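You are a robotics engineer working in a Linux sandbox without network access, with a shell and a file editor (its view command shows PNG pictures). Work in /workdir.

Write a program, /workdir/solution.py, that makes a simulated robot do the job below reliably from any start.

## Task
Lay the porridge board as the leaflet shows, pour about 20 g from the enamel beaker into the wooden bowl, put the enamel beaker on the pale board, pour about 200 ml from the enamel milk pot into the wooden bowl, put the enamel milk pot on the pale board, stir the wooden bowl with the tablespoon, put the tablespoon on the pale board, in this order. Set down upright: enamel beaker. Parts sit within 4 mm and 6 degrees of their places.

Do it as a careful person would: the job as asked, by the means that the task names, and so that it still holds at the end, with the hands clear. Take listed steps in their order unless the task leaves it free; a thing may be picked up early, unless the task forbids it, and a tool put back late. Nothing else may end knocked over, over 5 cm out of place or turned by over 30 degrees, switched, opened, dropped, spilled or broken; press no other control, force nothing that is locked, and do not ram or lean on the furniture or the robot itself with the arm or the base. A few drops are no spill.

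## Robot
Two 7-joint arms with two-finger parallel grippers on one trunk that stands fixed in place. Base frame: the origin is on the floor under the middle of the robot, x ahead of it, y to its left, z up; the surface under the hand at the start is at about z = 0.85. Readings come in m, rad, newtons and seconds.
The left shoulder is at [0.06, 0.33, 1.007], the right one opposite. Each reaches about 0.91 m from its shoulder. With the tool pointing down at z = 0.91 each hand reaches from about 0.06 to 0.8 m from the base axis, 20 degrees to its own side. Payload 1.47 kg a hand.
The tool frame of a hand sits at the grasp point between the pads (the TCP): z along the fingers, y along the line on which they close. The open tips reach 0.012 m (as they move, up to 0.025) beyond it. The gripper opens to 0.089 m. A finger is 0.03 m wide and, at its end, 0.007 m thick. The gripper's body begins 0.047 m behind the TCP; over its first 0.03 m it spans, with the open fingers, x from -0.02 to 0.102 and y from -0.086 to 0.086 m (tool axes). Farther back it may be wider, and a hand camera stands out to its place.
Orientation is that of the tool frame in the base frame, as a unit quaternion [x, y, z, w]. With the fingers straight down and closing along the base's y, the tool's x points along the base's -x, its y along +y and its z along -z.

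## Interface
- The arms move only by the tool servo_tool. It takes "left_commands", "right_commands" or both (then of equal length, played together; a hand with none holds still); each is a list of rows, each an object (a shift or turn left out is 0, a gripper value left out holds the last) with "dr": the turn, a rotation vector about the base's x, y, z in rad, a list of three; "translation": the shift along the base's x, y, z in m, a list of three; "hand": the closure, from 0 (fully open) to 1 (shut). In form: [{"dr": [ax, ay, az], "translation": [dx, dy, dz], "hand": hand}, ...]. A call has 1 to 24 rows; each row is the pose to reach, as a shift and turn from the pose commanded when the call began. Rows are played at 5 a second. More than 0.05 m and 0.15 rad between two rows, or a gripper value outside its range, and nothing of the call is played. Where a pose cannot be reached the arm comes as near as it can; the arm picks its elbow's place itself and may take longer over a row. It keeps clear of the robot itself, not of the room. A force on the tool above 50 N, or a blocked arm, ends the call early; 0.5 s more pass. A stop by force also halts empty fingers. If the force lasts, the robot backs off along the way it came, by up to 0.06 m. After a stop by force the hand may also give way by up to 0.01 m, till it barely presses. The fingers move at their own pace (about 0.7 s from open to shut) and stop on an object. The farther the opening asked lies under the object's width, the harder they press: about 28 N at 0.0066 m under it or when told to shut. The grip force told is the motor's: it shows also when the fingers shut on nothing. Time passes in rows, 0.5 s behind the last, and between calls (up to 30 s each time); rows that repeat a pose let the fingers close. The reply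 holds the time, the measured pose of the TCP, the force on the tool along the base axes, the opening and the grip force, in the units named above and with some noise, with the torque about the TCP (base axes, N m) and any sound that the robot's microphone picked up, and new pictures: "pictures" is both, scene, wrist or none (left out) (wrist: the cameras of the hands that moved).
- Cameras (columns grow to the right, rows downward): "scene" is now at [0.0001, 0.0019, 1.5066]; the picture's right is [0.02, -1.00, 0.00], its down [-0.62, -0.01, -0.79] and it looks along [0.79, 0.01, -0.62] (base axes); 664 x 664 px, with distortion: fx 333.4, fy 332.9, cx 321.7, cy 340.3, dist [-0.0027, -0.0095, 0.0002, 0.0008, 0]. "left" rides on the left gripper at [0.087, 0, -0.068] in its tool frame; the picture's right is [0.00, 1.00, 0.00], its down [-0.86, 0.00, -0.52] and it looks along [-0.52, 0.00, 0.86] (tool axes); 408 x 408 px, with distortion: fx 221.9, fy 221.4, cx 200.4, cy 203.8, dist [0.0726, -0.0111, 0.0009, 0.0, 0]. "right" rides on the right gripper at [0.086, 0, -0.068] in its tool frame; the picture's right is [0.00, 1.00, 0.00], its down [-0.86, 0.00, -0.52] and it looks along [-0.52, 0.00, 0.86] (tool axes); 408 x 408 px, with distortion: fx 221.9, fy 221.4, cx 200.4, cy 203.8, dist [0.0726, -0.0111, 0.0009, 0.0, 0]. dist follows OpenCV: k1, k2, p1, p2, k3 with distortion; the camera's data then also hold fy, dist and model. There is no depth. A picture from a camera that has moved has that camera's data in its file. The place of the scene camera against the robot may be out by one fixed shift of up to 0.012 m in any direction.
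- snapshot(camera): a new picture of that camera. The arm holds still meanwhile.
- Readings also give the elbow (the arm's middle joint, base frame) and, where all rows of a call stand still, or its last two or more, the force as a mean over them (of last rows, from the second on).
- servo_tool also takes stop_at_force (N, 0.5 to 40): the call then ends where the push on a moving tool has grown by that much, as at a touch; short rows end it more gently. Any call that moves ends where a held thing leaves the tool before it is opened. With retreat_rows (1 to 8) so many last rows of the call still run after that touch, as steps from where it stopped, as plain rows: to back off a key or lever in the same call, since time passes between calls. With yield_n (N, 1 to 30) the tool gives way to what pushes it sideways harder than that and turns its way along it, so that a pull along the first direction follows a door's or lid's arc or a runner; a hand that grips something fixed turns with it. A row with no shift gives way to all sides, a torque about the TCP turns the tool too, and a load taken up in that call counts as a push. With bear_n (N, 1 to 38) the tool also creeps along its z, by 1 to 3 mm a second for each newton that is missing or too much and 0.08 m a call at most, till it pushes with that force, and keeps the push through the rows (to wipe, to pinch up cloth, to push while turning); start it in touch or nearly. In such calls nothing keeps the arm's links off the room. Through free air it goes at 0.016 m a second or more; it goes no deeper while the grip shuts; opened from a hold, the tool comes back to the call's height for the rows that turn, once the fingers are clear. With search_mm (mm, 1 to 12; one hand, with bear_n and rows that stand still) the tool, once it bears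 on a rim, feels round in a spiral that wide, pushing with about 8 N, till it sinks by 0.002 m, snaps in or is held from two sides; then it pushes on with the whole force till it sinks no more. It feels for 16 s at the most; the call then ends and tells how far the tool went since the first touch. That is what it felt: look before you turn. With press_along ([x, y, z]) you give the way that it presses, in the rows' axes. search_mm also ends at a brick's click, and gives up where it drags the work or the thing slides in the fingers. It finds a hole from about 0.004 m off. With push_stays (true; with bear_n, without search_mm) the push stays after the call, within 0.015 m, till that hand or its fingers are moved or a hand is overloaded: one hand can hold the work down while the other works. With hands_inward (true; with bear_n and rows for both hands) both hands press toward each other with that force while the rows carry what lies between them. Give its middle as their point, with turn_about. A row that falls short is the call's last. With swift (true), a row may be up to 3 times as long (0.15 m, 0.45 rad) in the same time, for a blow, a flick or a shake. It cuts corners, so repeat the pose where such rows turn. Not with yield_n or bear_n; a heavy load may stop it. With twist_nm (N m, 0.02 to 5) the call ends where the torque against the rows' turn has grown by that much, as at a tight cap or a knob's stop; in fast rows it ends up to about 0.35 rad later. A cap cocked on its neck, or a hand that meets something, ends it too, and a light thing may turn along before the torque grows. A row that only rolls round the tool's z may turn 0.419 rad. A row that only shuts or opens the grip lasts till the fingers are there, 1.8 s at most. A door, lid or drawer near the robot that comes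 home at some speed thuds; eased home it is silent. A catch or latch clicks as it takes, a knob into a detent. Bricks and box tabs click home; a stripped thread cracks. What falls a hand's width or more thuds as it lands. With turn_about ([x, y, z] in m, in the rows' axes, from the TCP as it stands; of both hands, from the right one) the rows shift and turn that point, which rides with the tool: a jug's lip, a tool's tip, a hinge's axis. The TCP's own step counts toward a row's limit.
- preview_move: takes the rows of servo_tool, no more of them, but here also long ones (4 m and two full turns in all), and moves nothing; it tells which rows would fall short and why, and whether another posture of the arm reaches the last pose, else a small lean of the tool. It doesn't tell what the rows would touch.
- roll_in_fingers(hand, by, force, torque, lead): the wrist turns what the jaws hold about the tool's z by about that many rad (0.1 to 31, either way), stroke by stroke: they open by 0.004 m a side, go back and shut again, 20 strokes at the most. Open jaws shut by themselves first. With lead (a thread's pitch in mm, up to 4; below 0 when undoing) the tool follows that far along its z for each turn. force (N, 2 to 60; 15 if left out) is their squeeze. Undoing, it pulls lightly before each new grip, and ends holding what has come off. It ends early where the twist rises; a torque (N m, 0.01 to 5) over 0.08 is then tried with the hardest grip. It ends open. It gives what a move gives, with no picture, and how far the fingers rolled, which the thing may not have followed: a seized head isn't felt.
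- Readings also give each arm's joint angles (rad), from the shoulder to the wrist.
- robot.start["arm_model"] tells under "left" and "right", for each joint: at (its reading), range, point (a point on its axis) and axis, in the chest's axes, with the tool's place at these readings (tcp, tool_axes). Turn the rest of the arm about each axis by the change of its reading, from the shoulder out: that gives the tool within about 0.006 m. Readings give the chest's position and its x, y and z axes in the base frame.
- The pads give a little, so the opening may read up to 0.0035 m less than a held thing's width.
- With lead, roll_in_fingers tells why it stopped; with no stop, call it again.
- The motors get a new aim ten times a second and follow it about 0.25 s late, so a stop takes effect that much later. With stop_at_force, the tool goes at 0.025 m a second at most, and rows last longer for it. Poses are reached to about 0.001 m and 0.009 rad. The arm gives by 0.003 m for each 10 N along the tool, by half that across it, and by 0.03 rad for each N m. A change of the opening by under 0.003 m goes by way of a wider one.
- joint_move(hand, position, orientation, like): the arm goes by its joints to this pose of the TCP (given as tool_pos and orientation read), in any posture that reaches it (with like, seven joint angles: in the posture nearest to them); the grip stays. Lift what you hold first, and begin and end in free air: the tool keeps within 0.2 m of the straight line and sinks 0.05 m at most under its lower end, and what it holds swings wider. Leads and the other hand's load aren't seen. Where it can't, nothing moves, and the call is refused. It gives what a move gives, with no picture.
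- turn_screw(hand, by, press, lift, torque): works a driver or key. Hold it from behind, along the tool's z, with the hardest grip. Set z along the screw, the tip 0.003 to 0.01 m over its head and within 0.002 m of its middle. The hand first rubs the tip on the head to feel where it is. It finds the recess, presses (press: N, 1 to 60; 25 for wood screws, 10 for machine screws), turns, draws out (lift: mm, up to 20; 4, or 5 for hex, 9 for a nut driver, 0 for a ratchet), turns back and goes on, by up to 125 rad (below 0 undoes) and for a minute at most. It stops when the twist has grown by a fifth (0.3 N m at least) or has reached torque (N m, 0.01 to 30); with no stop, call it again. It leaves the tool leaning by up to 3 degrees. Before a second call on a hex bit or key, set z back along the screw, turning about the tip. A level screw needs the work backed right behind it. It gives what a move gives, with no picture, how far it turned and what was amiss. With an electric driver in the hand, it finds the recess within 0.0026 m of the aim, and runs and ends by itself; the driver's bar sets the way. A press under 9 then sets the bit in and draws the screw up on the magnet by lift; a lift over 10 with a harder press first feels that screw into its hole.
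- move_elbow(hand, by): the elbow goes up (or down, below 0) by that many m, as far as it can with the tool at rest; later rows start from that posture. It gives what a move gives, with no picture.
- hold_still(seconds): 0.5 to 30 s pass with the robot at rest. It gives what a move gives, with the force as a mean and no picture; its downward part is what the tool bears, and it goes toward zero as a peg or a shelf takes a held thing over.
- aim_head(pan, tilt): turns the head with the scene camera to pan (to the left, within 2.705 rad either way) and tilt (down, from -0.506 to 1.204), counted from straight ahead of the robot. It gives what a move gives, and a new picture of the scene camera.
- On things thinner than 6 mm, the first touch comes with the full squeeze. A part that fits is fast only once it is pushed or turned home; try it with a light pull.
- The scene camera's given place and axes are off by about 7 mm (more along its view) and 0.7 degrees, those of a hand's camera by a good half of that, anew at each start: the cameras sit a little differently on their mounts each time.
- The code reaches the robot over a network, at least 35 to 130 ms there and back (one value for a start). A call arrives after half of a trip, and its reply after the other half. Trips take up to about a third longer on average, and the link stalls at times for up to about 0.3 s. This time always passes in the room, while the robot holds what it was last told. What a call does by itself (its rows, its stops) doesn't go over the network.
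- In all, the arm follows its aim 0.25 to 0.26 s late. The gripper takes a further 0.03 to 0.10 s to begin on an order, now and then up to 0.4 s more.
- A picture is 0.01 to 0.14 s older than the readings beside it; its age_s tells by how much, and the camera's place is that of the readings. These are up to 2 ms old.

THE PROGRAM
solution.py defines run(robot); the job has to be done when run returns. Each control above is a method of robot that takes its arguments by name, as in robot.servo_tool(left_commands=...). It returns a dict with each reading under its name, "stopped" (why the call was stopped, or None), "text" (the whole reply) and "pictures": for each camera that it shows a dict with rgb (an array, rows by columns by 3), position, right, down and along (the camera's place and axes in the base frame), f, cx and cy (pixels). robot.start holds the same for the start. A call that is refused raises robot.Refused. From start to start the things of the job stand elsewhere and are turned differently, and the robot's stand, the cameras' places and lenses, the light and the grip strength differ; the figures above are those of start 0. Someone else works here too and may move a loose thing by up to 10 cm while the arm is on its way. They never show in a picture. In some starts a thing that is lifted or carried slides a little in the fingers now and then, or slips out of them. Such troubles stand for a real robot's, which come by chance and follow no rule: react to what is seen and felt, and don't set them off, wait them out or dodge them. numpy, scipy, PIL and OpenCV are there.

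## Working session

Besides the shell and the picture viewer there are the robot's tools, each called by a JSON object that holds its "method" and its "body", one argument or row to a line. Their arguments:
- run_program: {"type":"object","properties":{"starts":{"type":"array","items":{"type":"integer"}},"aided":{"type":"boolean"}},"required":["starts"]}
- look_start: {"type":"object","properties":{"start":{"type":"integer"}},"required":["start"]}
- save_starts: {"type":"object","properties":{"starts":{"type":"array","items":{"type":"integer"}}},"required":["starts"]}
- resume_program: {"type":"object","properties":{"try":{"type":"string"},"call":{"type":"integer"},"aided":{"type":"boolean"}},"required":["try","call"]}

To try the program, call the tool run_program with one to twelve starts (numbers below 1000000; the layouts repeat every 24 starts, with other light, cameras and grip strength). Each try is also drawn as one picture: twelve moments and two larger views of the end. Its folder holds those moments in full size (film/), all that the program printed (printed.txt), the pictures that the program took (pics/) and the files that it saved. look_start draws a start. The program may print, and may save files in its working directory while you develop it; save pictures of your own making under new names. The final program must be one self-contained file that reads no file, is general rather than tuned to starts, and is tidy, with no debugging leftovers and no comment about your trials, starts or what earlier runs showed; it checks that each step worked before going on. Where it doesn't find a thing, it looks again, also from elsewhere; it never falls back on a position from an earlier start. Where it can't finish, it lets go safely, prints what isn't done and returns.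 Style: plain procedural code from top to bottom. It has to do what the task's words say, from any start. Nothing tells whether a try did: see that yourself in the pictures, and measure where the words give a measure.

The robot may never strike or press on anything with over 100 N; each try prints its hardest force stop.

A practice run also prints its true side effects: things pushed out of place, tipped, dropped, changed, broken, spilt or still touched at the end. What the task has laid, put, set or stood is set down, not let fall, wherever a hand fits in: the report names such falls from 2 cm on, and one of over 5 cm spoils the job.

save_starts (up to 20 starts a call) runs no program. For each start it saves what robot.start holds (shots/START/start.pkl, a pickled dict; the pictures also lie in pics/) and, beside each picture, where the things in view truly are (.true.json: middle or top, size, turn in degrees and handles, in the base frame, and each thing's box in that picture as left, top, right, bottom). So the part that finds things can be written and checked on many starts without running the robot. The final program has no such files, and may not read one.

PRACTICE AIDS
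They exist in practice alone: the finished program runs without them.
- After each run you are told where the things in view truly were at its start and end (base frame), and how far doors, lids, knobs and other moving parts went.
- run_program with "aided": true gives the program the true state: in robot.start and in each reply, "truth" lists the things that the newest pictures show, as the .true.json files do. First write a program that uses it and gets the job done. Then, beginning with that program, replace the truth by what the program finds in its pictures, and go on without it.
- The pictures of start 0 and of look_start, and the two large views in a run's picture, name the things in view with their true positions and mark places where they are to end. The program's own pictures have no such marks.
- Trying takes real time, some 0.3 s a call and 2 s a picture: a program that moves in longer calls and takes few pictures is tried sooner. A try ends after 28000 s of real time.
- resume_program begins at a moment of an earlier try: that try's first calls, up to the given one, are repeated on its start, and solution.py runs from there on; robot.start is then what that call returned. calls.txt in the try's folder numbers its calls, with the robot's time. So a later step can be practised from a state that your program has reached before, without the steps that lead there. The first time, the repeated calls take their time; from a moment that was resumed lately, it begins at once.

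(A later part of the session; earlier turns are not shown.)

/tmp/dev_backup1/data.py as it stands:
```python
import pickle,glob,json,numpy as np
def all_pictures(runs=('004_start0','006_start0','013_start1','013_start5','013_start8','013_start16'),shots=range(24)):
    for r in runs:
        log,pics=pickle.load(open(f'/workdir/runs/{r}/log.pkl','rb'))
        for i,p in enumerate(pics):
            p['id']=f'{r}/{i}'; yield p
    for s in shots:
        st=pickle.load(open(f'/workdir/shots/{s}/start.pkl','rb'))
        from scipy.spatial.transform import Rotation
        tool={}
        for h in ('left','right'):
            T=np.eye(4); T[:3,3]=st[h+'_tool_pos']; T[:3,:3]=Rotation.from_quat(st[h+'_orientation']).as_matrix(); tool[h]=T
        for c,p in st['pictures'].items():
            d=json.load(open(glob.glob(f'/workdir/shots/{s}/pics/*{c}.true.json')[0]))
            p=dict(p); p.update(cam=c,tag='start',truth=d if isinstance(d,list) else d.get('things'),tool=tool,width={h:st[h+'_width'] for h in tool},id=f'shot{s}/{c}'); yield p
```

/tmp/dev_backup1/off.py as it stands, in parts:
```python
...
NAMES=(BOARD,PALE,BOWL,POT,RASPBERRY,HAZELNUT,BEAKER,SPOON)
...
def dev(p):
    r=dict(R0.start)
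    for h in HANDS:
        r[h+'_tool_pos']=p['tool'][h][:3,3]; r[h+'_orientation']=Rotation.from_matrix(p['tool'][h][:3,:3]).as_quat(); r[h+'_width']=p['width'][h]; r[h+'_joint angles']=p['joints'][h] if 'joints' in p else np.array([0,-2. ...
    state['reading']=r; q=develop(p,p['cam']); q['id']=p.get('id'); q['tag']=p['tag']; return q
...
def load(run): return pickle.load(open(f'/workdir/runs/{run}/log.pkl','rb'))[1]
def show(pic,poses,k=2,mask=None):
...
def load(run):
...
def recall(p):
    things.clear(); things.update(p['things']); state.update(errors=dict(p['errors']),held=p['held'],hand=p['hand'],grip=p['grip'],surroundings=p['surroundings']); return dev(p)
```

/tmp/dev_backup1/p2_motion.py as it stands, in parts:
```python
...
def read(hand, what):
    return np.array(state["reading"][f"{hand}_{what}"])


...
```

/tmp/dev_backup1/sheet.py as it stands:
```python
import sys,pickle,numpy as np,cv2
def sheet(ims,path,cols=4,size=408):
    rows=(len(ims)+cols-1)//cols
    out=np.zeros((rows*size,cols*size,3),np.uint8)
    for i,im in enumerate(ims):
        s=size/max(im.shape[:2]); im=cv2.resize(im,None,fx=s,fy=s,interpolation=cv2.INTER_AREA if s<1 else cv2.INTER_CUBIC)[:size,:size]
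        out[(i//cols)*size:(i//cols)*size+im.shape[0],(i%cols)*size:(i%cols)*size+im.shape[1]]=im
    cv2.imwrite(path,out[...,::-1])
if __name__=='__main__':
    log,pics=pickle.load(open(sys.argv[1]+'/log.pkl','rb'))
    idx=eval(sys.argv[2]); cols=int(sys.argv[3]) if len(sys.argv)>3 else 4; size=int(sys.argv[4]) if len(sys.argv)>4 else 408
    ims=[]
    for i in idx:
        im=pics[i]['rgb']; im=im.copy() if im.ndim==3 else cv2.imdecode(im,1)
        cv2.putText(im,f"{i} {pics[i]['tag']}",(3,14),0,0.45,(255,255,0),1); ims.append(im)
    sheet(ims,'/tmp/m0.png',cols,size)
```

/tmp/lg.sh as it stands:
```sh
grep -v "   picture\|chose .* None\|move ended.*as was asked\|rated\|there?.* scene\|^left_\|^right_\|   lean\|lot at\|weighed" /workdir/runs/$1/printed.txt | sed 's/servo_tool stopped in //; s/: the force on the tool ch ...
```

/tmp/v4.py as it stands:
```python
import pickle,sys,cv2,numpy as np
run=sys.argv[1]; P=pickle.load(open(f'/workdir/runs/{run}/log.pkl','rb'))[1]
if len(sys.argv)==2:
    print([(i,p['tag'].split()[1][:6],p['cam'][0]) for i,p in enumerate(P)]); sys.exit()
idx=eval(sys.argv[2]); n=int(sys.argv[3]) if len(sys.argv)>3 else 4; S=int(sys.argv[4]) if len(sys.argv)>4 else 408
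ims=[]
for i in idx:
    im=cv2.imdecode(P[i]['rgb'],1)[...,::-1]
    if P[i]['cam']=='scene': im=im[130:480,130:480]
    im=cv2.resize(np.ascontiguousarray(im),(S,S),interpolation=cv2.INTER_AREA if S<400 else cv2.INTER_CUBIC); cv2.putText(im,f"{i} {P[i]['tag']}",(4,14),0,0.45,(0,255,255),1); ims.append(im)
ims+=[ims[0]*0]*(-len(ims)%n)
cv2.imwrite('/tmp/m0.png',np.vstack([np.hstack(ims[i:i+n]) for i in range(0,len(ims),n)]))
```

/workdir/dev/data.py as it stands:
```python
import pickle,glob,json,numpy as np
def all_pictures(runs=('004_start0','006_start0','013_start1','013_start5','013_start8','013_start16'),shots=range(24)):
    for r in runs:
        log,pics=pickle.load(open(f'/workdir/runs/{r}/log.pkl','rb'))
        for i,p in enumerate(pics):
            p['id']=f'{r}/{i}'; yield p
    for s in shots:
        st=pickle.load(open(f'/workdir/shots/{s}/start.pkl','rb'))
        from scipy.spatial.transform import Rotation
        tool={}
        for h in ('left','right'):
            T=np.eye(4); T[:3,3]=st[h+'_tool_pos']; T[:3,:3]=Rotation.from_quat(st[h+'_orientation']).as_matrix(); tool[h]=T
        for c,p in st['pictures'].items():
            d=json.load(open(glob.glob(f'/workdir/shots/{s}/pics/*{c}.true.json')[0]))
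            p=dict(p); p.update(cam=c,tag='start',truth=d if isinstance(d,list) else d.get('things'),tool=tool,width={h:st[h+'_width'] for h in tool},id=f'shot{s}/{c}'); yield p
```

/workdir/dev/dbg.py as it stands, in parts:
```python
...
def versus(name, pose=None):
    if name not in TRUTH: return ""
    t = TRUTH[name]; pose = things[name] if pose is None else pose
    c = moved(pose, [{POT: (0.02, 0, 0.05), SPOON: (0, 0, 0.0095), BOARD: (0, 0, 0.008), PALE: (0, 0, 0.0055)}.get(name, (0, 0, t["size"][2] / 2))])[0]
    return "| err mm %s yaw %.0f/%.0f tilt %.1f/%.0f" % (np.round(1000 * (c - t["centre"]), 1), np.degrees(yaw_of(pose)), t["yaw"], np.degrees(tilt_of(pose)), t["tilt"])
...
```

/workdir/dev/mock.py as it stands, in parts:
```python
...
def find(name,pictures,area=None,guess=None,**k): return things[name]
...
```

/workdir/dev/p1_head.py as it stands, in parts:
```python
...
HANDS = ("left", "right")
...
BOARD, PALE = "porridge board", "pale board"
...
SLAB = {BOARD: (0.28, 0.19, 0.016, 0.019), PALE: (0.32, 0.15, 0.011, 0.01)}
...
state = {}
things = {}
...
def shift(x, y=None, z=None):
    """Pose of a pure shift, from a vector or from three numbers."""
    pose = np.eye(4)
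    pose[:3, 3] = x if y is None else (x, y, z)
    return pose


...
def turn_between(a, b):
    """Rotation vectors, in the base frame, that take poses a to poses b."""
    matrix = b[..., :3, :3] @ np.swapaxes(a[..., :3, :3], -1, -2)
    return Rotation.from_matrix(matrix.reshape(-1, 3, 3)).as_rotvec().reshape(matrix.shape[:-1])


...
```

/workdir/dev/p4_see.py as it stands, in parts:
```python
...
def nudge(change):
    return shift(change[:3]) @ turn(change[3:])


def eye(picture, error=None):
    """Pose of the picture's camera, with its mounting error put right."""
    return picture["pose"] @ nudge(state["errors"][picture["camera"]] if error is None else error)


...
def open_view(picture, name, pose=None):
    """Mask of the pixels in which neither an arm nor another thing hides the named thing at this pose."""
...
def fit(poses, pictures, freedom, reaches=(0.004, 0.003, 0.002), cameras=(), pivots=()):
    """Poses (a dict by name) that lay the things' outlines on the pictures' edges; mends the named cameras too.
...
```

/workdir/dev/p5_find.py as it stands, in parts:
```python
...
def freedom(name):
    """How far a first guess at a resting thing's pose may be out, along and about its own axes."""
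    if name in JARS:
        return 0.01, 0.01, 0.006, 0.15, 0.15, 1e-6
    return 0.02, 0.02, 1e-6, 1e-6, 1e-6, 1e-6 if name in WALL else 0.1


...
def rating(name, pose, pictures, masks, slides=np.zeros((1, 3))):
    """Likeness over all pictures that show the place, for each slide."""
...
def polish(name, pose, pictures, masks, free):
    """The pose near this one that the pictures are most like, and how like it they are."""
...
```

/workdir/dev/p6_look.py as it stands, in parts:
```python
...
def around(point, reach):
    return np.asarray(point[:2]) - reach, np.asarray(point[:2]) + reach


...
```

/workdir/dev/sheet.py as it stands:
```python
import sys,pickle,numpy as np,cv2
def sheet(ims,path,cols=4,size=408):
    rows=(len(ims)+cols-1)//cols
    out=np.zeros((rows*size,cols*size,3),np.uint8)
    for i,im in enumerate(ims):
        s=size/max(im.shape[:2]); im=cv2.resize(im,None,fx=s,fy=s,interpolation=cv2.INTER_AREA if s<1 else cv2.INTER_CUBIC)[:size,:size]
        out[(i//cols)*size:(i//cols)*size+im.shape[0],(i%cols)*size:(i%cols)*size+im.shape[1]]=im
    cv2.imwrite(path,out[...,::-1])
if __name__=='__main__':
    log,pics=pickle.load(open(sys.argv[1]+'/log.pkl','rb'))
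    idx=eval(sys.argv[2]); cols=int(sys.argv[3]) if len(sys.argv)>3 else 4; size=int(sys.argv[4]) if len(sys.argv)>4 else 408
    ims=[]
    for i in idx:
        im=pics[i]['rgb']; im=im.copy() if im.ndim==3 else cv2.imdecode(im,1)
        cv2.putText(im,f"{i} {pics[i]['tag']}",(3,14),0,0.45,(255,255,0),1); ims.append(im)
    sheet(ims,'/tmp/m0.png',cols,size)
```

```bash
cd /workdir; bash /tmp/lg.sh 015_start21 200 | grep -n "" | sed -n '1,12p;60,125p' ; grep -l preview_move dev/*.py runs/*/calls.txt
```

```text
1:['stopped', 'text', 'taken', 'truth', 'pictures']
2:[32 51|97]    there? board left 0.82 0.75
3:[32 51|97]    there? board right 0.62 0.51
4:[32 51|125]    there? board left 0.82 0.75
5:[32 51|125]    there? board right 0.62 0.51
6:[32 51|125]     board [0.5292 0.1513 0.85  ]  [-0.8  1.3 -0. ] yaw -90/-90 tilt 0.0/0
7:[32 51|125]     pale board [0.7194 0.3368 0.85  ]  [-0.6  1.8  0.5] yaw 90/-90 tilt 0.0/0
8:[32 51|125]     bowl [0.468  0.3936 0.85  ]  [-1.  -0.4 -0.5] yaw 0/-92 tilt 0.0/0
9:[32 51|125]     milk pot [ 0.6157 -0.4028  0.85  ]  [  97.8 -357.6    0. ] yaw -84/90 tilt 0.0/0
10:[32 51|125]     raspberry jar [0.6962 0.448  0.861 ]  [-0.8  2.   0. ] yaw -0/-40 tilt 0.0/0
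11:[32 51|125]     hazelnut jar [0.6854 0.1032 0.85  ]  [-0.6  1.2 -0. ] yaw 0/-58 tilt 0.0/0
12:[32 51|125]     beaker [ 0.6942 -0.0722  0.85  ]  [ 0.2  0.8 -0.5] yaw 0/101 tilt 0.0/0
60:[119 184|367] moved: milk pot None  [  83.3 -344.7   -0. ] yaw -9/90 tilt 0.0/0
61:[125 194|386]    there? milk pot right 0.60 1.00
62:[125 194|386] located milk pot  [  78.4 -350.1   -0. ] yaw -6/90 tilt 0.0/0
63:[127 197|393] chose left raspberry jar 0.71 room 0.030 arm 0.177 margin 0.76 jerk 0.28 reach 0.588 of 84
64:[133 207|412] located raspberry jar  [-1.1  0.8 -0. ] yaw -0/-40 tilt 0.0/0
65:[133 207|413] chose left raspberry jar 1.40 room 0.019 arm 0.127 margin 0.84 jerk 0.39 reach 0.596 of 15
66:[135 212|420]    still there? raspberry jar 0.96 0.98  [-1.1  0.8 -0. ] yaw -0/-40 tilt 0.0/0
67:[139 217|429] grasped raspberry jar 0.048 [-0.0014 -0.0006  0.0009]  [-1.1  0.8 -0. ] yaw -0/-40 tilt 0.0/0
68:[142 218|435] hold raspberry jar best 0.0 0.0000 0.85 still 0.85
69:[142 218|435]    width 0.0480  [-0.7  1.1  0.7] yaw 0/-39 tilt 0.1/0
70:[143 218|439] moved: milk pot None  [  78.4 -350.1   -0. ] yaw -6/90 tilt 0.0/0
71:[143 218|439] chose left raspberry jar 0.58 room 0.030 arm 0.127 margin 1.12 jerk 0.10 reach 0.596 of 29
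72:[145 224|451] hold raspberry jar best 0.0 0.0000 0.70 still 0.70
73:[145 224|451]    width 0.0480  [-0.5  0.8  0.9] yaw -0/-40 tilt 0.2/0
74:[146 224|455] moved: milk pot None  [  78.4 -350.1   -0. ] yaw -6/90 tilt 0.0/0
75:[148 227|460] hold raspberry jar best 0.0 0.0000 0.74 still 0.74
76:[148 227|460]    width 0.0480  [-0.9  1.4  1.4] yaw 0/-39 tilt 0.2/0
77:[151 231|468]    stopped: row 8 (left hand) (touch)
78:[151 231|468] lowered raspberry jar 0.0007 [ 0.0006 -0.0005] True
79:[159 242|490] located raspberry jar  [-1.4  1.4 -0. ] yaw -0/-40 tilt 0.0/0
80:[159 242|490] in place? raspberry jar True [0.0912 0.0424 0.007 ]  [-1.4  1.4 -0. ] yaw -0/-40 tilt 0.0/0 | err mm [-0.9  1.5 -0. ] yaw -90/-90 tilt 0.0/0
81:[159 242|490] STEP lay the hazelnut jar on the board
82:[162 247|500] moved: milk pot None  [  78.4 -350.1   -0. ] yaw -6/90 tilt 0.0/0
83:[174 265|530]    there? milk pot right 0.51 1.00
84:[180 273|544]    there? milk pot right 0.43 1.00
85:[180 273|544] located milk pot  [  88.1 -368.    -0. ] yaw 0/90 tilt 0.0/0
86:[182 276|550] chose left hazelnut jar 0.93 room 0.023 arm 0.120 margin 0.86 jerk 0.15 reach 0.553 of 73
87:[182 276|551] chose right hazelnut jar 1.30 room 0.024 arm 0.103 margin 0.80 jerk 0.32 reach 0.582 of 53
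88:[188 288|571] located hazelnut jar  [-0.8  1.5 -0. ] yaw 0/-58 tilt 0.0/0
89:[188 288|573] chose left hazelnut jar 0.86 room 0.023 arm 0.120 margin 0.85 jerk 0.20 reach 0.553 of 75
90:[190 292|579]    still there? hazelnut jar 0.97 0.97  [-0.8  1.5 -0. ] yaw 0/-58 tilt 0.0/0
91:[194 297|588] grasped hazelnut jar 0.047 [ 0.0011  0.0003 -0.0006]  [-0.8  1.5 -0. ] yaw 0/-58 tilt 0.0/0
92:[197 298|593] hold hazelnut jar best 0.0 0.0013 0.77 still 0.77
93:[197 298|593]    width 0.0470  [-0.3  0.3 -0.5] yaw 0/-58 tilt 0.2/0
94:[198 298|597] moved: milk pot None  [  88.1 -368.    -0. ] yaw 0/90 tilt 0.0/0
95:[198 298|597] chose left hazelnut jar 1.00 room 0.023 arm 0.161 margin 1.01 jerk 0.12 reach 0.552 of 30
96:[200 303|606] hold hazelnut jar best 0.0 0.0025 0.62 still 0.61
97:[200 303|606]    width 0.0470  [-0.7  0.3 -0.6] yaw 60/2 tilt 0.5/1
98:[201 303|609] moved: milk pot None  [  88.1 -368.    -0. ] yaw 0/90 tilt 0.0/0
99:[203 306|617] hold hazelnut jar best 0.0 0.0013 0.69 still 0.69
100:[203 306|617]    width 0.0470  [ 0.3  0.2 -0.7] yaw 60/2 tilt 0.5/0
101:[206 310|624]    stopped: row 6 (left hand) (touch)
102:[206 310|624] lowered hazelnut jar 0.0068 [0.0004 0.0009] True
103:[207 328|663] felt time: 327.7
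104:ri [ 0.0018  0.002  -0.0007]
105:[215 338|685] located hazelnut jar  [-0.4  1.9 -0. ] yaw 61/3 tilt 0.0/0
106:[215 338|685] in place? hazelnut jar True [ 0.0902 -0.0419  0.007 ]  [-0.4  1.9 -0. ] yaw 61/3 tilt 0.0/0 | err mm [-0.7  1.3 -0. ] yaw -91/-91 tilt 0.0/0
107:[215 338|685] STEP pour 20 g from the beaker
108:[218 343|695] moved: milk pot None  [  88.1 -368.    -0. ] yaw 0/90 tilt 0.0/0
109:[224 353|712]    there? milk pot right 0.63 1.00
110:[224 353|712] located milk pot  [  89.6 -348.9   -0. ] yaw -0/90 tilt 0.0/0
111:[232 365|733] located bowl  [-1.4  3.2 -0.5] yaw 0/-96 tilt 0.0/0
112:[232 365|733] in place? bowl True [-0.04   -0.0026  0.007 ]  [-1.4  3.2 -0.5] yaw 0/-96 tilt 0.0/0 | err mm [-0.6  1.1 -0. ] yaw -91/-91 tilt 0.0/0
113:[235 369|741] moved: milk pot None  [  89.6 -348.9   -0. ] yaw -0/90 tilt 0.0/0
114:[241 378|757]    there? milk pot right 0.58 1.00
115:[241 378|757] located milk pot  [  89.7 -347.5   -0. ] yaw -0/90 tilt 0.0/0
116:[243 381|764] chose left beaker 2.05 room 0.020 arm 0.074 margin 0.66 jerk 0.28 reach 0.568 of 33
117:[249 393|784] located beaker  [ 0.2  1.1 -0.5] yaw 0/101 tilt 0.0/0
118:[249 393|786] chose left beaker 1.54 room 0.020 arm 0.108 margin 0.85 jerk 0.24 reach 0.562 of 40
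119:[251 398|792]    still there? beaker 0.97 0.97  [ 0.2  1.1 -0.5] yaw 0/101 tilt 0.0/0
120:[252 399|794] move ended left None 0.017418589078654796 [ 0.74   0.649  0.108  1.477 -1.449  0.976  1.981]
121:[253 400|796] move ended left None 0.01724188883958692 [ 0.737  0.648  0.108  1.48  -1.447  0.969  1.979]
122:[254 401|798]    stopped: row 3 (left hand) (touch)
123:[262 412|819] located beaker  [ 0.5  1.2 -0.5] yaw 0/101 tilt 0.0/0
124:[262 412|821] chose left beaker 1.57 room 0.020 arm 0.107 margin 0.85 jerk 0.27 reach 0.562 of 40
125:[264 417|827] move ended left None 0.016942375028581737 [ 0.902  0.644 -0.129  1.489 -1.328  0.869  1.962]
dev/e1.py
runs/003_start0/calls.txt
```

```bash
cd /workdir; grep -n "rated\|calibrated" runs/015_start21/printed.txt | head -30 | cut -c1-250; python3 /tmp/v4.py 015_start21 "[0,5,6,7,8,9,10,11,12]" 3 440; grep -n -A6 preview dev/e1.py | head -30; grep -n -i -B1 -A6 "preview" runs/003_start0/printed.txt | head -40 | cut -c1-400
```

```text
3:[4 8|22]    rated porridge board 0.94 [0.5408 0.1456 0.858 ] -90 0
4:[4 8|22]    rated porridge board 0.5 [0.575  0.1194 0.858 ] -116 0
5:[4 8|22]    rated porridge board 0.54 [0.6006 0.0926 0.858 ] -132 0
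6:[4 8|23]    rated pale board 0.9 [0.7343 0.3326 0.858 ] 89 0
7:[4 8|23]    rated pale board 0.9 [0.7343 0.3326 0.858 ] 89 0
8:[4 8|23]    rated pale board 0.76 [0.7199 0.2428 0.858 ] 88 0
35:[32 51|97] calibrated {'left': array([ 0.0014,  0.0011, -0.0058,  0.0038, -0.0032,  0.0051]), 'right': array([ 0.0031, -0.0008,  0.0032,  0.0028,  0.0043,  0.0002]), 'scene': array([ 0.0017,  0.0032, -0.0318, -0.0057, -0.0008, -0.0097])}
38:[32 51|97]    rated wooden bowl 0.77 [0.468  0.3936 0.8815] 0 0
39:[32 51|98]    rated wooden bowl 0.49 [0.5403 0.5096 0.8815] 0 0
40:[32 51|98]    rated wooden bowl 0.78 [0.468  0.3936 0.8815] 0 0
41:[32 51|99]    rated enamel milk pot 0.68 [ 0.5191 -0.0834  0.8992] 90 0
42:[32 51|100]    rated enamel milk pot 0.48 [ 0.5451 -0.3926  0.8992] 0 0
43:[32 51|100]    rated enamel milk pot 0.44 [ 0.7509 -0.1716  0.8992] 0 0
44:[32 51|104]    rated enamel milk pot 0.6 [ 0.6157 -0.4028  0.8993] -84 0
45:[32 51|105]    rated enamel milk pot 0.56 [ 0.5191 -0.0834  0.8992] 90 0
46:[32 51|105]    rated enamel milk pot 0.56 [ 0.5191 -0.0834  0.8992] 90 0
47:[32 51|107]    rated raspberry jar 0.95 [0.6962 0.448  0.887 ] 0 0
48:[32 51|109]    rated raspberry jar 0.55 [0.6629 0.4319 0.8843] 27 72
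49:[32 51|110]    rated raspberry jar 0.46 [ 0.5128 -0.1107  0.8721] 179 69
50:[32 51|112]    rated hazelnut jar 0.88 [0.6854 0.1032 0.876 ] 0 0
51:[32 51|114]    rated hazelnut jar 0.5 [0.7246 0.1032 0.8735] 180 86
52:[32 51|115]    rated hazelnut jar 0.45 [0.6499 0.0969 0.8734] 1 87
53:[32 51|116]    rated enamel beaker 0.9 [ 0.6942 -0.0722  0.8923] 0 0
54:[32 51|116]    rated enamel beaker 0.42 [0.8132 0.1896 0.8922] 0 0
55:[32 51|116]    rated enamel beaker 0.38 [ 0.747  -0.0796  0.8923] 0 0
56:[32 51|124]    rated tablespoon 0.76 [ 0.5713 -0.2028  0.858 ] -13 0
57:[32 51|124]    rated tablespoon 0.54 [ 0.7385 -0.1897  0.858 ] 98 0
58:[32 51|125]    rated tablespoon 0.49 [ 0.7229 -0.1479  0.858 ] -84 0
59:[32 51|125] calibrated {'left': array([ 0.0014,  0.0011, -0.0058,  0.0038, -0.0032,  0.0051]), 'right': array([ 0.0031, -0.0008,  0.0032,  0.0029,  0.0043,  0.0002]), 'scene': array([ 0.0014,  0.0032, -0.0318, -0.0056, -0.0004, -0.0096])}
73:[33 51|146]    rated enamel milk pot 0.53 [ 0.5455 -0.3868  0.8992] 0 0
34:    r=robot.preview_move(right_commands=[{'translation':[0.6,0,0]},{'translation':[0,0,0],'dr':[0,0,3]}]); print(r)
```

View /tmp/m0.png

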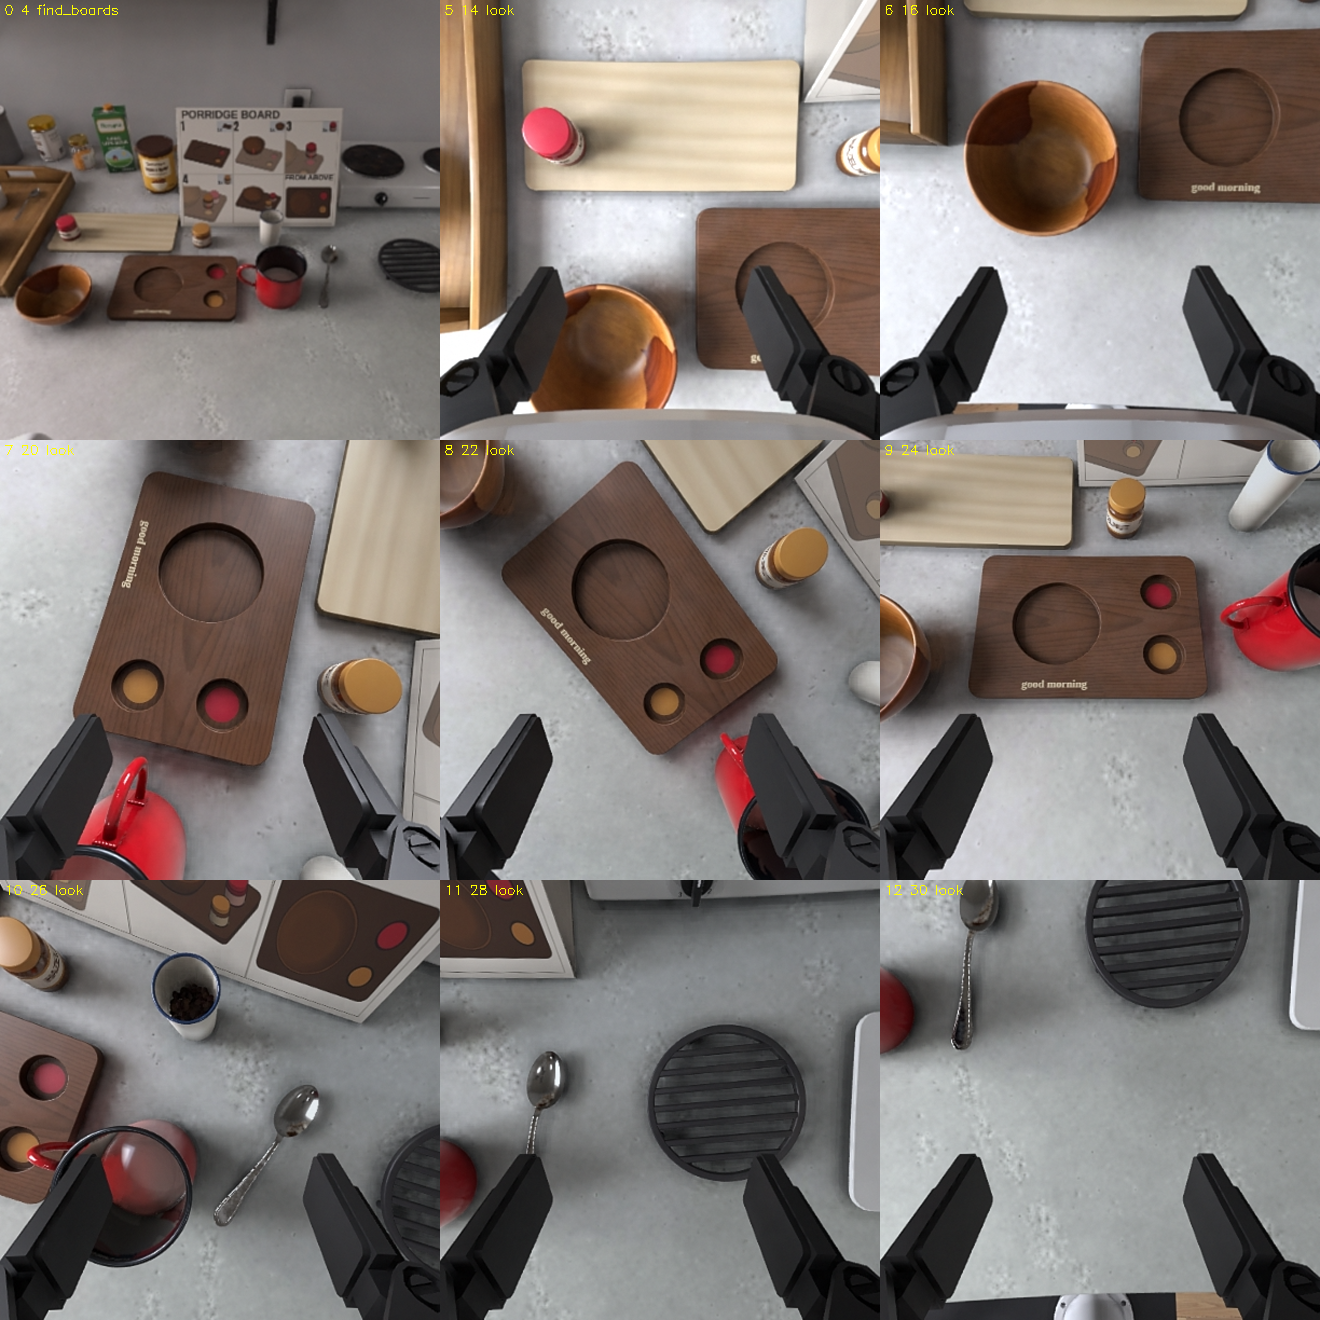

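```bash
cd /workdir; for s in 2 5 8 9 13 16 21; do echo $s; grep "calibrated" runs/015_start$s/printed.txt | head -1 | sed 's/array//g' | cut -c1-250;  grep "there? porridge" runs/015_start$s/printed.txt | head -4 | tr '\n' ' '; echo; done; python3 /tmp/v4.py 015_start9 "[0,1,2,3,4,5,6,7,9]" 3 440; cat /tmp/s1.py; ls runs
```

```text
2
[32 46|89] calibrated {'left': ([ 0.0008, -0.0045, -0.0009,  0.0015,  0.0004,  0.0004]), 'right': ([-0.003 ,  0.0031, -0.0053,  0.0023,  0.0043, -0.0033]), 'scene': ([-0.0089,  0.0061, -0.0104, -0.0006, -0.0065,  0.0118])}
[32 46|89]    there? porridge board left 0.79 0.95 [32 46|89]    there? porridge board left 0.65 0.70 [32 46|89]    there? porridge board right 0.71 0.74 [32 46|119]    there? porridge board left 0.78 0.95 
5
[32 50|93] calibrated {'left': ([-0.0017, -0.0037,  0.0064,  0.0045, -0.0051,  0.0037]), 'right': ([ 0.0042, -0.0002, -0.0028, -0.0089, -0.002 , -0.0036]), 'scene': ([ 0.0002,  0.0019, -0.0006, -0.0018,  0.0087,  0.005 ])}
[32 50|93]    there? porridge board left 0.78 0.63 [32 50|93]    there? porridge board right 0.79 0.68 [32 50|124]    there? porridge board left 0.78 0.63 [32 50|124]    there? porridge board right 0.79 0.68 
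8
[32 48|91] calibrated {'left': ([-0.0032,  0.0008,  0.0091,  0.0103, -0.0054,  0.0067]), 'right': ([ 0.0016,  0.0012,  0.001 , -0.0014,  0.0011,  0.0025]), 'scene': ([ 0.008 , -0.0044, -0.0001,  0.0049,  0.0049, -0.0033])}
[32 48|91]    there? porridge board left 0.87 0.80 [32 48|91]    there? porridge board right 0.69 0.53 [32 48|141]    there? porridge board left 0.87 0.80 [32 48|141]    there? porridge board right 0.69 0.53 
9
[32 52|95] calibrated {'left': ([-0.018 , -0.0038, -0.0013,  0.0013,  0.0478,  0.0023]), 'right': ([ 0.0012,  0.0013, -0.0042,  0.0038,  0.017 , -0.0017]), 'scene': ([-0.0079, -0.0107,  0.0028,  0.0083, -0.0019, -0.0102])}
[32 52|95]    there? porridge board left 0.79 0.95 [32 52|95]    there? porridge board left 0.69 0.70 [32 52|146]    there? porridge board left 0.86 0.93 [32 52|146]    there? porridge board left 0.74 0.69 
13
[32 49|86] calibrated {'left': ([-0.0001, -0.0003,  0.    , -0.0056, -0.0008,  0.0038]), 'right': ([-0.0014, -0.0007,  0.0023, -0.0065,  0.0065, -0.0104]), 'scene': ([-0.0008,  0.0014, -0.0191,  0.0086, -0.0076, -0.0018])}
[32 49|86]    there? porridge board left 0.59 0.96 [62 97|177]    there? porridge board left 0.87 0.80 [62 97|199]    there? porridge board left 0.87 0.80 [79 136|255]    there? porridge board scene 0.94 0.93 
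16
[32 48|95] calibrated {'left': ([ 0.0003,  0.0031, -0.0032,  0.    , -0.0029, -0.0047]), 'right': ([-0.0002, -0.007 ,  0.0021, -0.0016,  0.012 , -0.0025]), 'scene': ([ 0.0009, -0.0059,  0.0056,  0.0035,  0.0067,  0.0068])}
[32 48|95]    there? porridge board left 0.74 0.65 [32 48|95]    there? porridge board right 0.64 0.51 [32 48|139]    there? porridge board left 0.75 0.67 [32 48|139]    there? porridge board right 0.64 0.51 
21
[32 51|97] calibrated {'left': ([ 0.0014,  0.0011, -0.0058,  0.0038, -0.0032,  0.0051]), 'right': ([ 0.0031, -0.0008,  0.0032,  0.0028,  0.0043,  0.0002]), 'scene': ([ 0.0017,  0.0032, -0.0318, -0.0057, -0.0008, -0.0097])}
[32 51|97]    there? porridge board left 0.82 0.75 [32 51|97]    there? porridge board right 0.62 0.51 [32 51|125]    there? porridge board left 0.82 0.75 [32 51|125]    there? porridge board right 0.62 0.51 
exec(open('/workdir/dev/off.py').read())
V=len(sys.argv)>2
def debug(*a):
    if V: print('     ',*a)
def alltruth(P):
    TRUTH.clear()
    for p in P:
        for t in p['truth'] or ():
            if t['name'] in NAMES and 'centre' in t: TRUTH[t['name']]=t
for run in eval(sys.argv[1]):
    P=load(run); k=next(i for i,p in enumerate(P) if i and p['cam']=='scene'); print(run,k,[p['tag'] for p in P[:k+1]][-2:])
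    recall(P[k]); B={n:things[n] for n in SLAB}; E=dict(state['errors']); things.clear(); things.update(B); alltruth(P[:k])
    pics=[dev(p) for p in P[:k]]; overview=pics[0]; pictures=pics[1:]
    for name in NAMES[2:]:
        t=time.time(); pose = find(name, [overview] + pictures, WORKTOP, scouts=[overview], least=SURE[name]); tag=''
        if pose is None: pose=find(name, pictures, WORKTOP); tag='2nd'
        if pose is None: print('  ',name,'none'); continue
        things[name]=pose
        print('  ',name,tag,'%.2f'%rating(name,pose,pics,[open_view(p,name) for p in pics])[0],versus(name),'%.0fs'%(time.time()-t))
003_start0
004_start0
005_start0
006_start0
007_start0
008_start0
009_start0
010_start0
011_start0
012_start0
013_start1
013_start16
013_start5
013_start8
014_start0
014_start1
014_start23
014_start5
015_start13
015_start16
015_start2
015_start21
015_start5
015_start8
015_start9
```

View /tmp/m0.png

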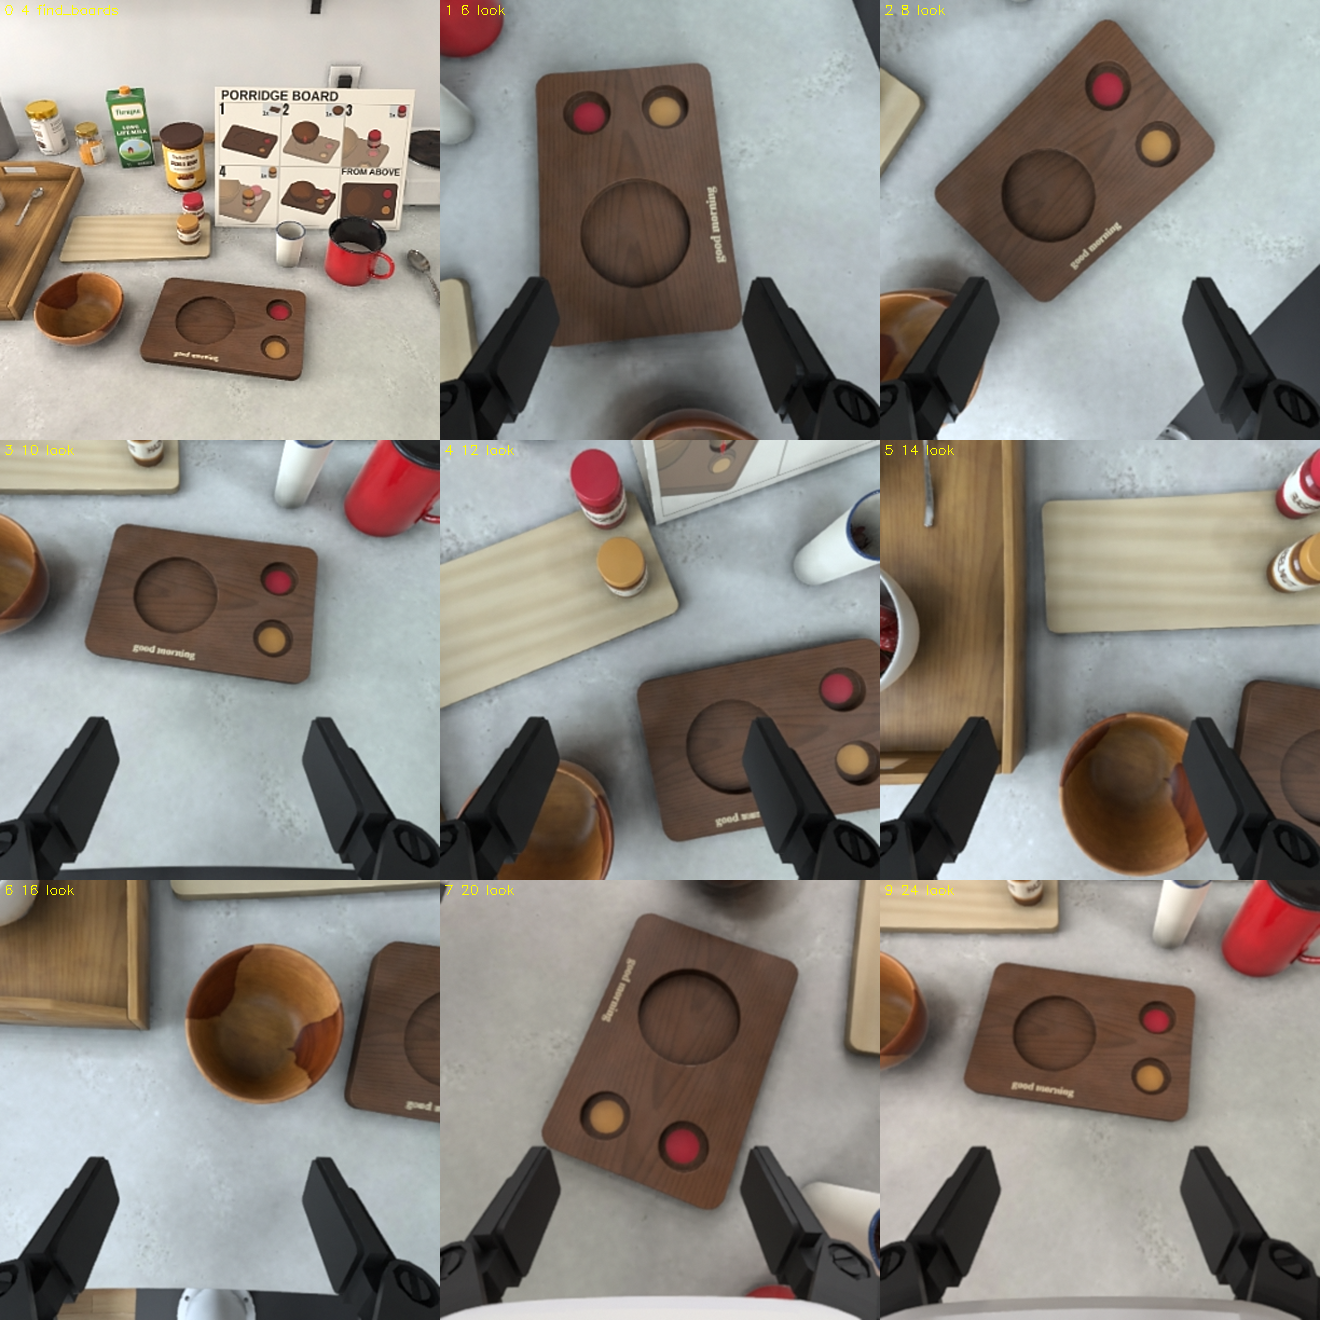

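```bash
cd /workdir; cat > /tmp/c1.py <<'E'
exec(open('/workdir/dev/off.py').read())
def debug(*a): pass
def alltruth(P):
    TRUTH.clear()
    for p in P:
        for t in p['truth'] or ():
            if t['name'] in NAMES and 'centre' in t: TRUTH[t['name']]=t
def survey_pics(run):
    P=load(run); k=next(i for i,p in enumerate(P) if i and p['cam']=='scene'); recall(P[1]); alltruth(P[:k]); state['errors']={c:np.zeros(6) for c in ('left','right','scene')}
    return [dev(p) for p in P[:k]]
RUNS=[r for r in sorted(__import__('os').listdir('/workdir/runs')) if r>='013']
if __name__=='__main__':
  pics=survey_pics('015_start9'); print({n:versus(n) for n in things})
  B=dict(things)
  for r in (0.028, 0.02, 0.012, 0.006, 0.003, 0.003,0.003,0.003,0.003,0.003):
    poses,ag=fit({n:things[n] for n in SLAB},pics,{n:freedom(n) for n in SLAB},(r,),(*HANDS,'scene')); things.update(poses)
    print(r,round(ag,2),*[state['errors'][c] for c in state['errors']],versus(BOARD),versus(PALE))
  sheet_=[show(p,{n:things[n] for n in SLAB},1) for p in pics[1:7]]
  cv2.imwrite('/tmp/m0.png',np.vstack([np.hstack(sheet_[:3]),np.hstack(sheet_[3:])])[...,::-1])
E
python3 /tmp/c1.py; grep -n "preview" -A8 runs/003_start0/printed.txt | head; grep -n "short" runs/003_start0/printed.txt | cut -c1-900
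```

```text
{'porridge board': '| err mm [-24.6 -11.1  -0. ] yaw -98/-98 tilt 0.0/0', 'pale board': '| err mm [-36.3 -17.1   0.5] yaw 93/-88 tilt 0.0/0'}
0.028 0.15 [-0.0108 -0.0059 -0.0028 -0.0225  0.0232  0.0041] [-0.0122  0.003   0.0019  0.005   0.0359 -0.0056] [-0.0076 -0.0052 -0.0109 -0.0035  0.0046 -0.0096] | err mm [-19.8  -6.3  -0. ] yaw -99/-98 tilt 0.0/0 | err mm [-30.1  -9.8   0.5] yaw 93/-88 tilt 0.0/0
0.02 0.24 [-0.0338 -0.0039 -0.0026 -0.0181  0.0816  0.0106] [-0.0097  0.0016  0.0019  0.0004  0.0318 -0.0108] [-0.0065 -0.0145 -0.0031 -0.0053 -0.0043 -0.0175] | err mm [-8.8 -1.3 -0. ] yaw -98/-98 tilt 0.0/0 | err mm [-21.9  -0.9   0.5] yaw 94/-88 tilt 0.0/0
0.012 0.43 [-0.0279 -0.0082 -0.0043 -0.0145  0.0671  0.009 ] [-0.0026 -0.0016 -0.0046 -0.0058  0.0249 -0.0056] [-0.0059 -0.0128  0.0014  0.0044 -0.0054 -0.0144] | err mm [-1.1 -0.8 -0. ] yaw -98/-98 tilt 0.0/0 | err mm [-9.1  1.5  0.5] yaw 94/-88 tilt 0.0/0
0.006 0.53 [-0.0218 -0.0113 -0.0064 -0.0215  0.0509  0.0083] [-0.      0.0006 -0.0043  0.0016  0.0195 -0.0021] [-0.0063 -0.0109  0.002   0.0079 -0.0041 -0.0102] | err mm [ 0.1 -1.  -0. ] yaw -98/-98 tilt 0.0/0 | err mm [-5.3  1.6  0.5] yaw 94/-88 tilt 0.0/0
0.003 0.6 [-0.0205 -0.0122 -0.0078 -0.0233  0.0467  0.0061] [ 0.0013  0.001  -0.0043  0.0031  0.0165 -0.0025] [-0.0053 -0.0093  0.0025  0.0103 -0.0051 -0.0089] | err mm [ 0.5 -1.  -0. ] yaw -98/-98 tilt 0.0/0 | err mm [-4.   1.7  0.5] yaw 94/-88 tilt 0.0/0
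0.003 0.6 [-0.0191 -0.0125 -0.0084 -0.0241  0.0435  0.0048] [ 0.0016  0.0011 -0.0042  0.0035  0.0159 -0.0019] [-0.0054 -0.0094  0.0025  0.0102 -0.0047 -0.0077] | err mm [ 0.6 -1.1 -0. ] yaw -98/-98 tilt 0.0/0 | err mm [-3.4  1.5  0.5] yaw 94/-88 tilt 0.0/0
0.003 0.6 [-0.0184 -0.0128 -0.0089 -0.0248  0.042   0.004 ] [ 0.0016  0.001  -0.0043  0.0031  0.0159 -0.002 ] [-0.0048 -0.0094  0.0025  0.0103 -0.0054 -0.0071] | err mm [ 0.7 -1.1 -0. ] yaw -98/-98 tilt 0.0/0 | err mm [-3.1  1.8  0.5] yaw 94/-88 tilt 0.0/0
0.003 0.61 [-0.0179 -0.0127 -0.0091 -0.0245  0.0409  0.0031] [ 0.0015  0.0008 -0.0043  0.0027  0.0161 -0.0023] [-0.0042 -0.009   0.0025  0.0108 -0.0061 -0.0069] | err mm [ 0.6 -1.1 -0. ] yaw -98/-98 tilt 0.0/0 | err mm [-2.9  2.   0.5] yaw 94/-88 tilt 0.0/0
0.003 0.61 [-0.017  -0.0124 -0.0093 -0.0235  0.039   0.0014] [ 0.0013  0.0007 -0.0044  0.0021  0.0167 -0.0027] [-0.0038 -0.0085  0.0024  0.0113 -0.0064 -0.0058] | err mm [ 0.5 -1.1 -0. ] yaw -98/-98 tilt 0.0/0 | err mm [-2.5  1.9  0.5] yaw 94/-88 tilt 0.0/0
0.003 0.62 [-0.0157 -0.0114 -0.0089 -0.0197  0.036  -0.0007] [ 0.0013  0.0006 -0.0044  0.0019  0.0167 -0.0031] [-0.0031 -0.008   0.0024  0.012  -0.007  -0.0038] | err mm [ 0.5 -1.1 -0. ] yaw -98/-98 tilt 0.0/0 | err mm [-1.7  1.7  0.5] yaw 93/-88 tilt 0.0/0
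102:{'stopped': None, 'text': 'right hand would fall short: row 1, 2 (row 1: joint 1 at its end (1 is at the shoulder); short by 0.198 m and 0.0 rad; another posture of the arm reaches the last pose)', 'right hand would fall short': 'row 1, 2 (row 1: joint 1 at its end (1 is at the shoulder); short by 0.198 m and 0.0 rad; another posture of the arm reaches the last pose)', 'truth': [{'name': 'porridge board', 'centre': [0.52, 0.058, 0.858], 'size': [0.28, 0.19, 0.016], 'yaw': -90.0, 'tilt': 0, 'foot_top_z': [0.85, 0.866]}, {'name': 'wooden bowl', 'centre': [0.523, 0.304, 0.882], 'size': [0.154, 0.154, 0.063], 'yaw': -88.0, 'tilt': 0, 'foot_top_z': [0.85, 0.913]}, {'name': 'raspberry jar', 'centre': [0.706, 0.301, 0.887], 'size': [0.048, 0.048, 0.052], 'yaw': 106.0, 'tilt': 0, 'foot_top_z': [0.861, 0.913]}, {'name': 'hazelnut jar', 'centre': [0.784, 0.169, 0.887], 'size': [0.048, 0.048, 0
```

View /tmp/m0.png

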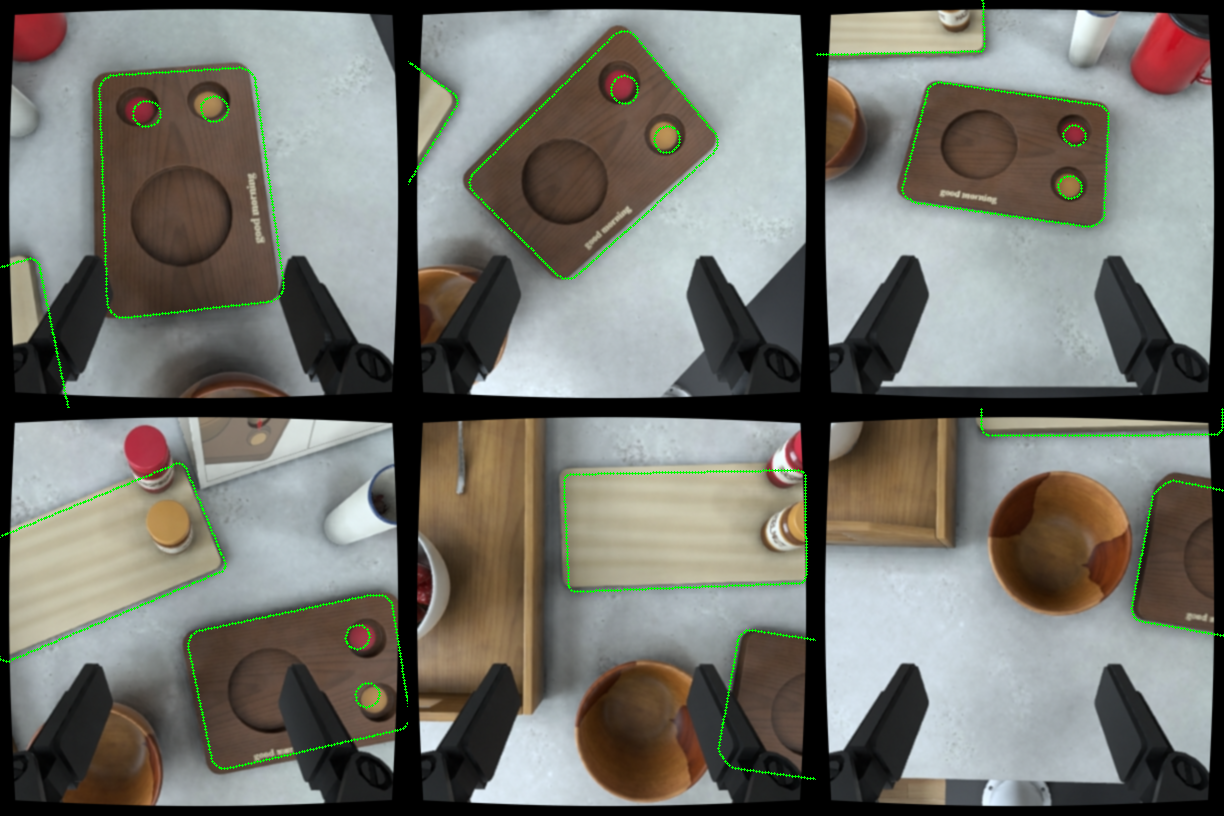

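```bash
cd /workdir; cat > /tmp/c2.py <<'E'
exec(open('/tmp/c1.py').read().split("if __name__")[0])
def calibrate(overview, pictures):
    seen = things[BOARD][:3, 3]
    for name in SLAB:
        masks = [open_view(picture, name) for picture in pictures]
        for step in (0.008, 0.004):
            slides = np.mgrid[-8:9, -8:9, 0:1].reshape(3, -1).T * step
            things[name] = shift(slides[np.argmax(rating(name, things[name], pictures, masks, slides))]) @ things[name]
        things[name] = polish(name, things[name], pictures, masks, freedom(name))[0]
    a=versus(BOARD)[8:22],versus(PALE)[8:22]
    state["errors"]["scene"][:3] += (things[BOARD][:3, 3] - seen) @ overview["pose"][:3, :3]
    poses,ag=fit({name: things[name] for name in SLAB}, [overview]+pictures, {name: freedom(name) for name in SLAB}, (0.016,0.012,0.008,0.006,0.004,0.003,0.003), (*HANDS, "scene"))
    things.update(poses); return ag,a
rng=np.random.default_rng(int(sys.argv[2]))
for run in eval(sys.argv[1]):
    pics=survey_pics(run); B=dict(things); P0=[p['pose'].copy() for p in pics]; ref=None
    for k in range(4):
        things.clear(); things.update(B); state['errors']={c:np.zeros(6) for c in ('left','right','scene')}
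        E={c:nudge(rng.normal(size=6)*(0.004,0.004,0.006,0.007,0.007,0.007)*(1.7 if c=='scene' else 1)*(k>0)) for c in state['errors']}
        for p,q in zip(pics,P0): p['pose']=q@E[p['camera']]
        if k:
            for n in SLAB: things[n]=find(n,[pics[0]],around(things[n][:3,3],0.08))
            if any(v is None for v in things.values()): print('not found'); continue
        b=versus(BOARD)[8:22]; t=time.time(); ag,a=calibrate(pics[0],pics[1:])
        eyes={p['camera']:eye(p) for p in pics}; ref=ref or eyes
        d=[ '%.1f/%.1f'%(1000*np.linalg.norm((eyes[c]-ref[c])[:3,3]),1000*np.linalg.norm(turn_between(eyes[c],ref[c]))) for c in eyes]
        per=[fit({n:things[n] for n in SLAB},[p for p in pics if p['camera']==c],{n:(1e-6,)*6 for n in SLAB},(0.003,))[1] for c in eyes]
        print(run,k,'%.2f'%ag,np.round(per,2),b,*a,versus(BOARD)[8:22],versus(PALE)[8:22],*d,'%.0fs'%(time.time()-t),flush=True)
        if not k: print('    ',*[np.round(1000*v) for v in state['errors'].values()])
E
export OMP_NUM_THREADS=1 OPENBLAS_NUM_THREADS=1; (python3 /tmp/c2.py "RUNS[::2]" 1 > /tmp/a.txt 2>&1 & python3 /tmp/c2.py "RUNS[1::2]" 2 > /tmp/b.txt 2>&1; wait); cat /tmp/a.txt /tmp/b.txt
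```

```text
Traceback (most recent call last):
  File "/tmp/c2.py", line 16, in <module>
    pics=survey_pics(run); B=dict(things); P0=[p['pose'].copy() for p in pics]; ref=None
  File "<string>", line 9, in survey_pics
StopIteration
Traceback (most recent call last):
  File "/tmp/c2.py", line 16, in <module>
    pics=survey_pics(run); B=dict(things); P0=[p['pose'].copy() for p in pics]; ref=None
  File "<string>", line 9, in survey_pics
StopIteration
```

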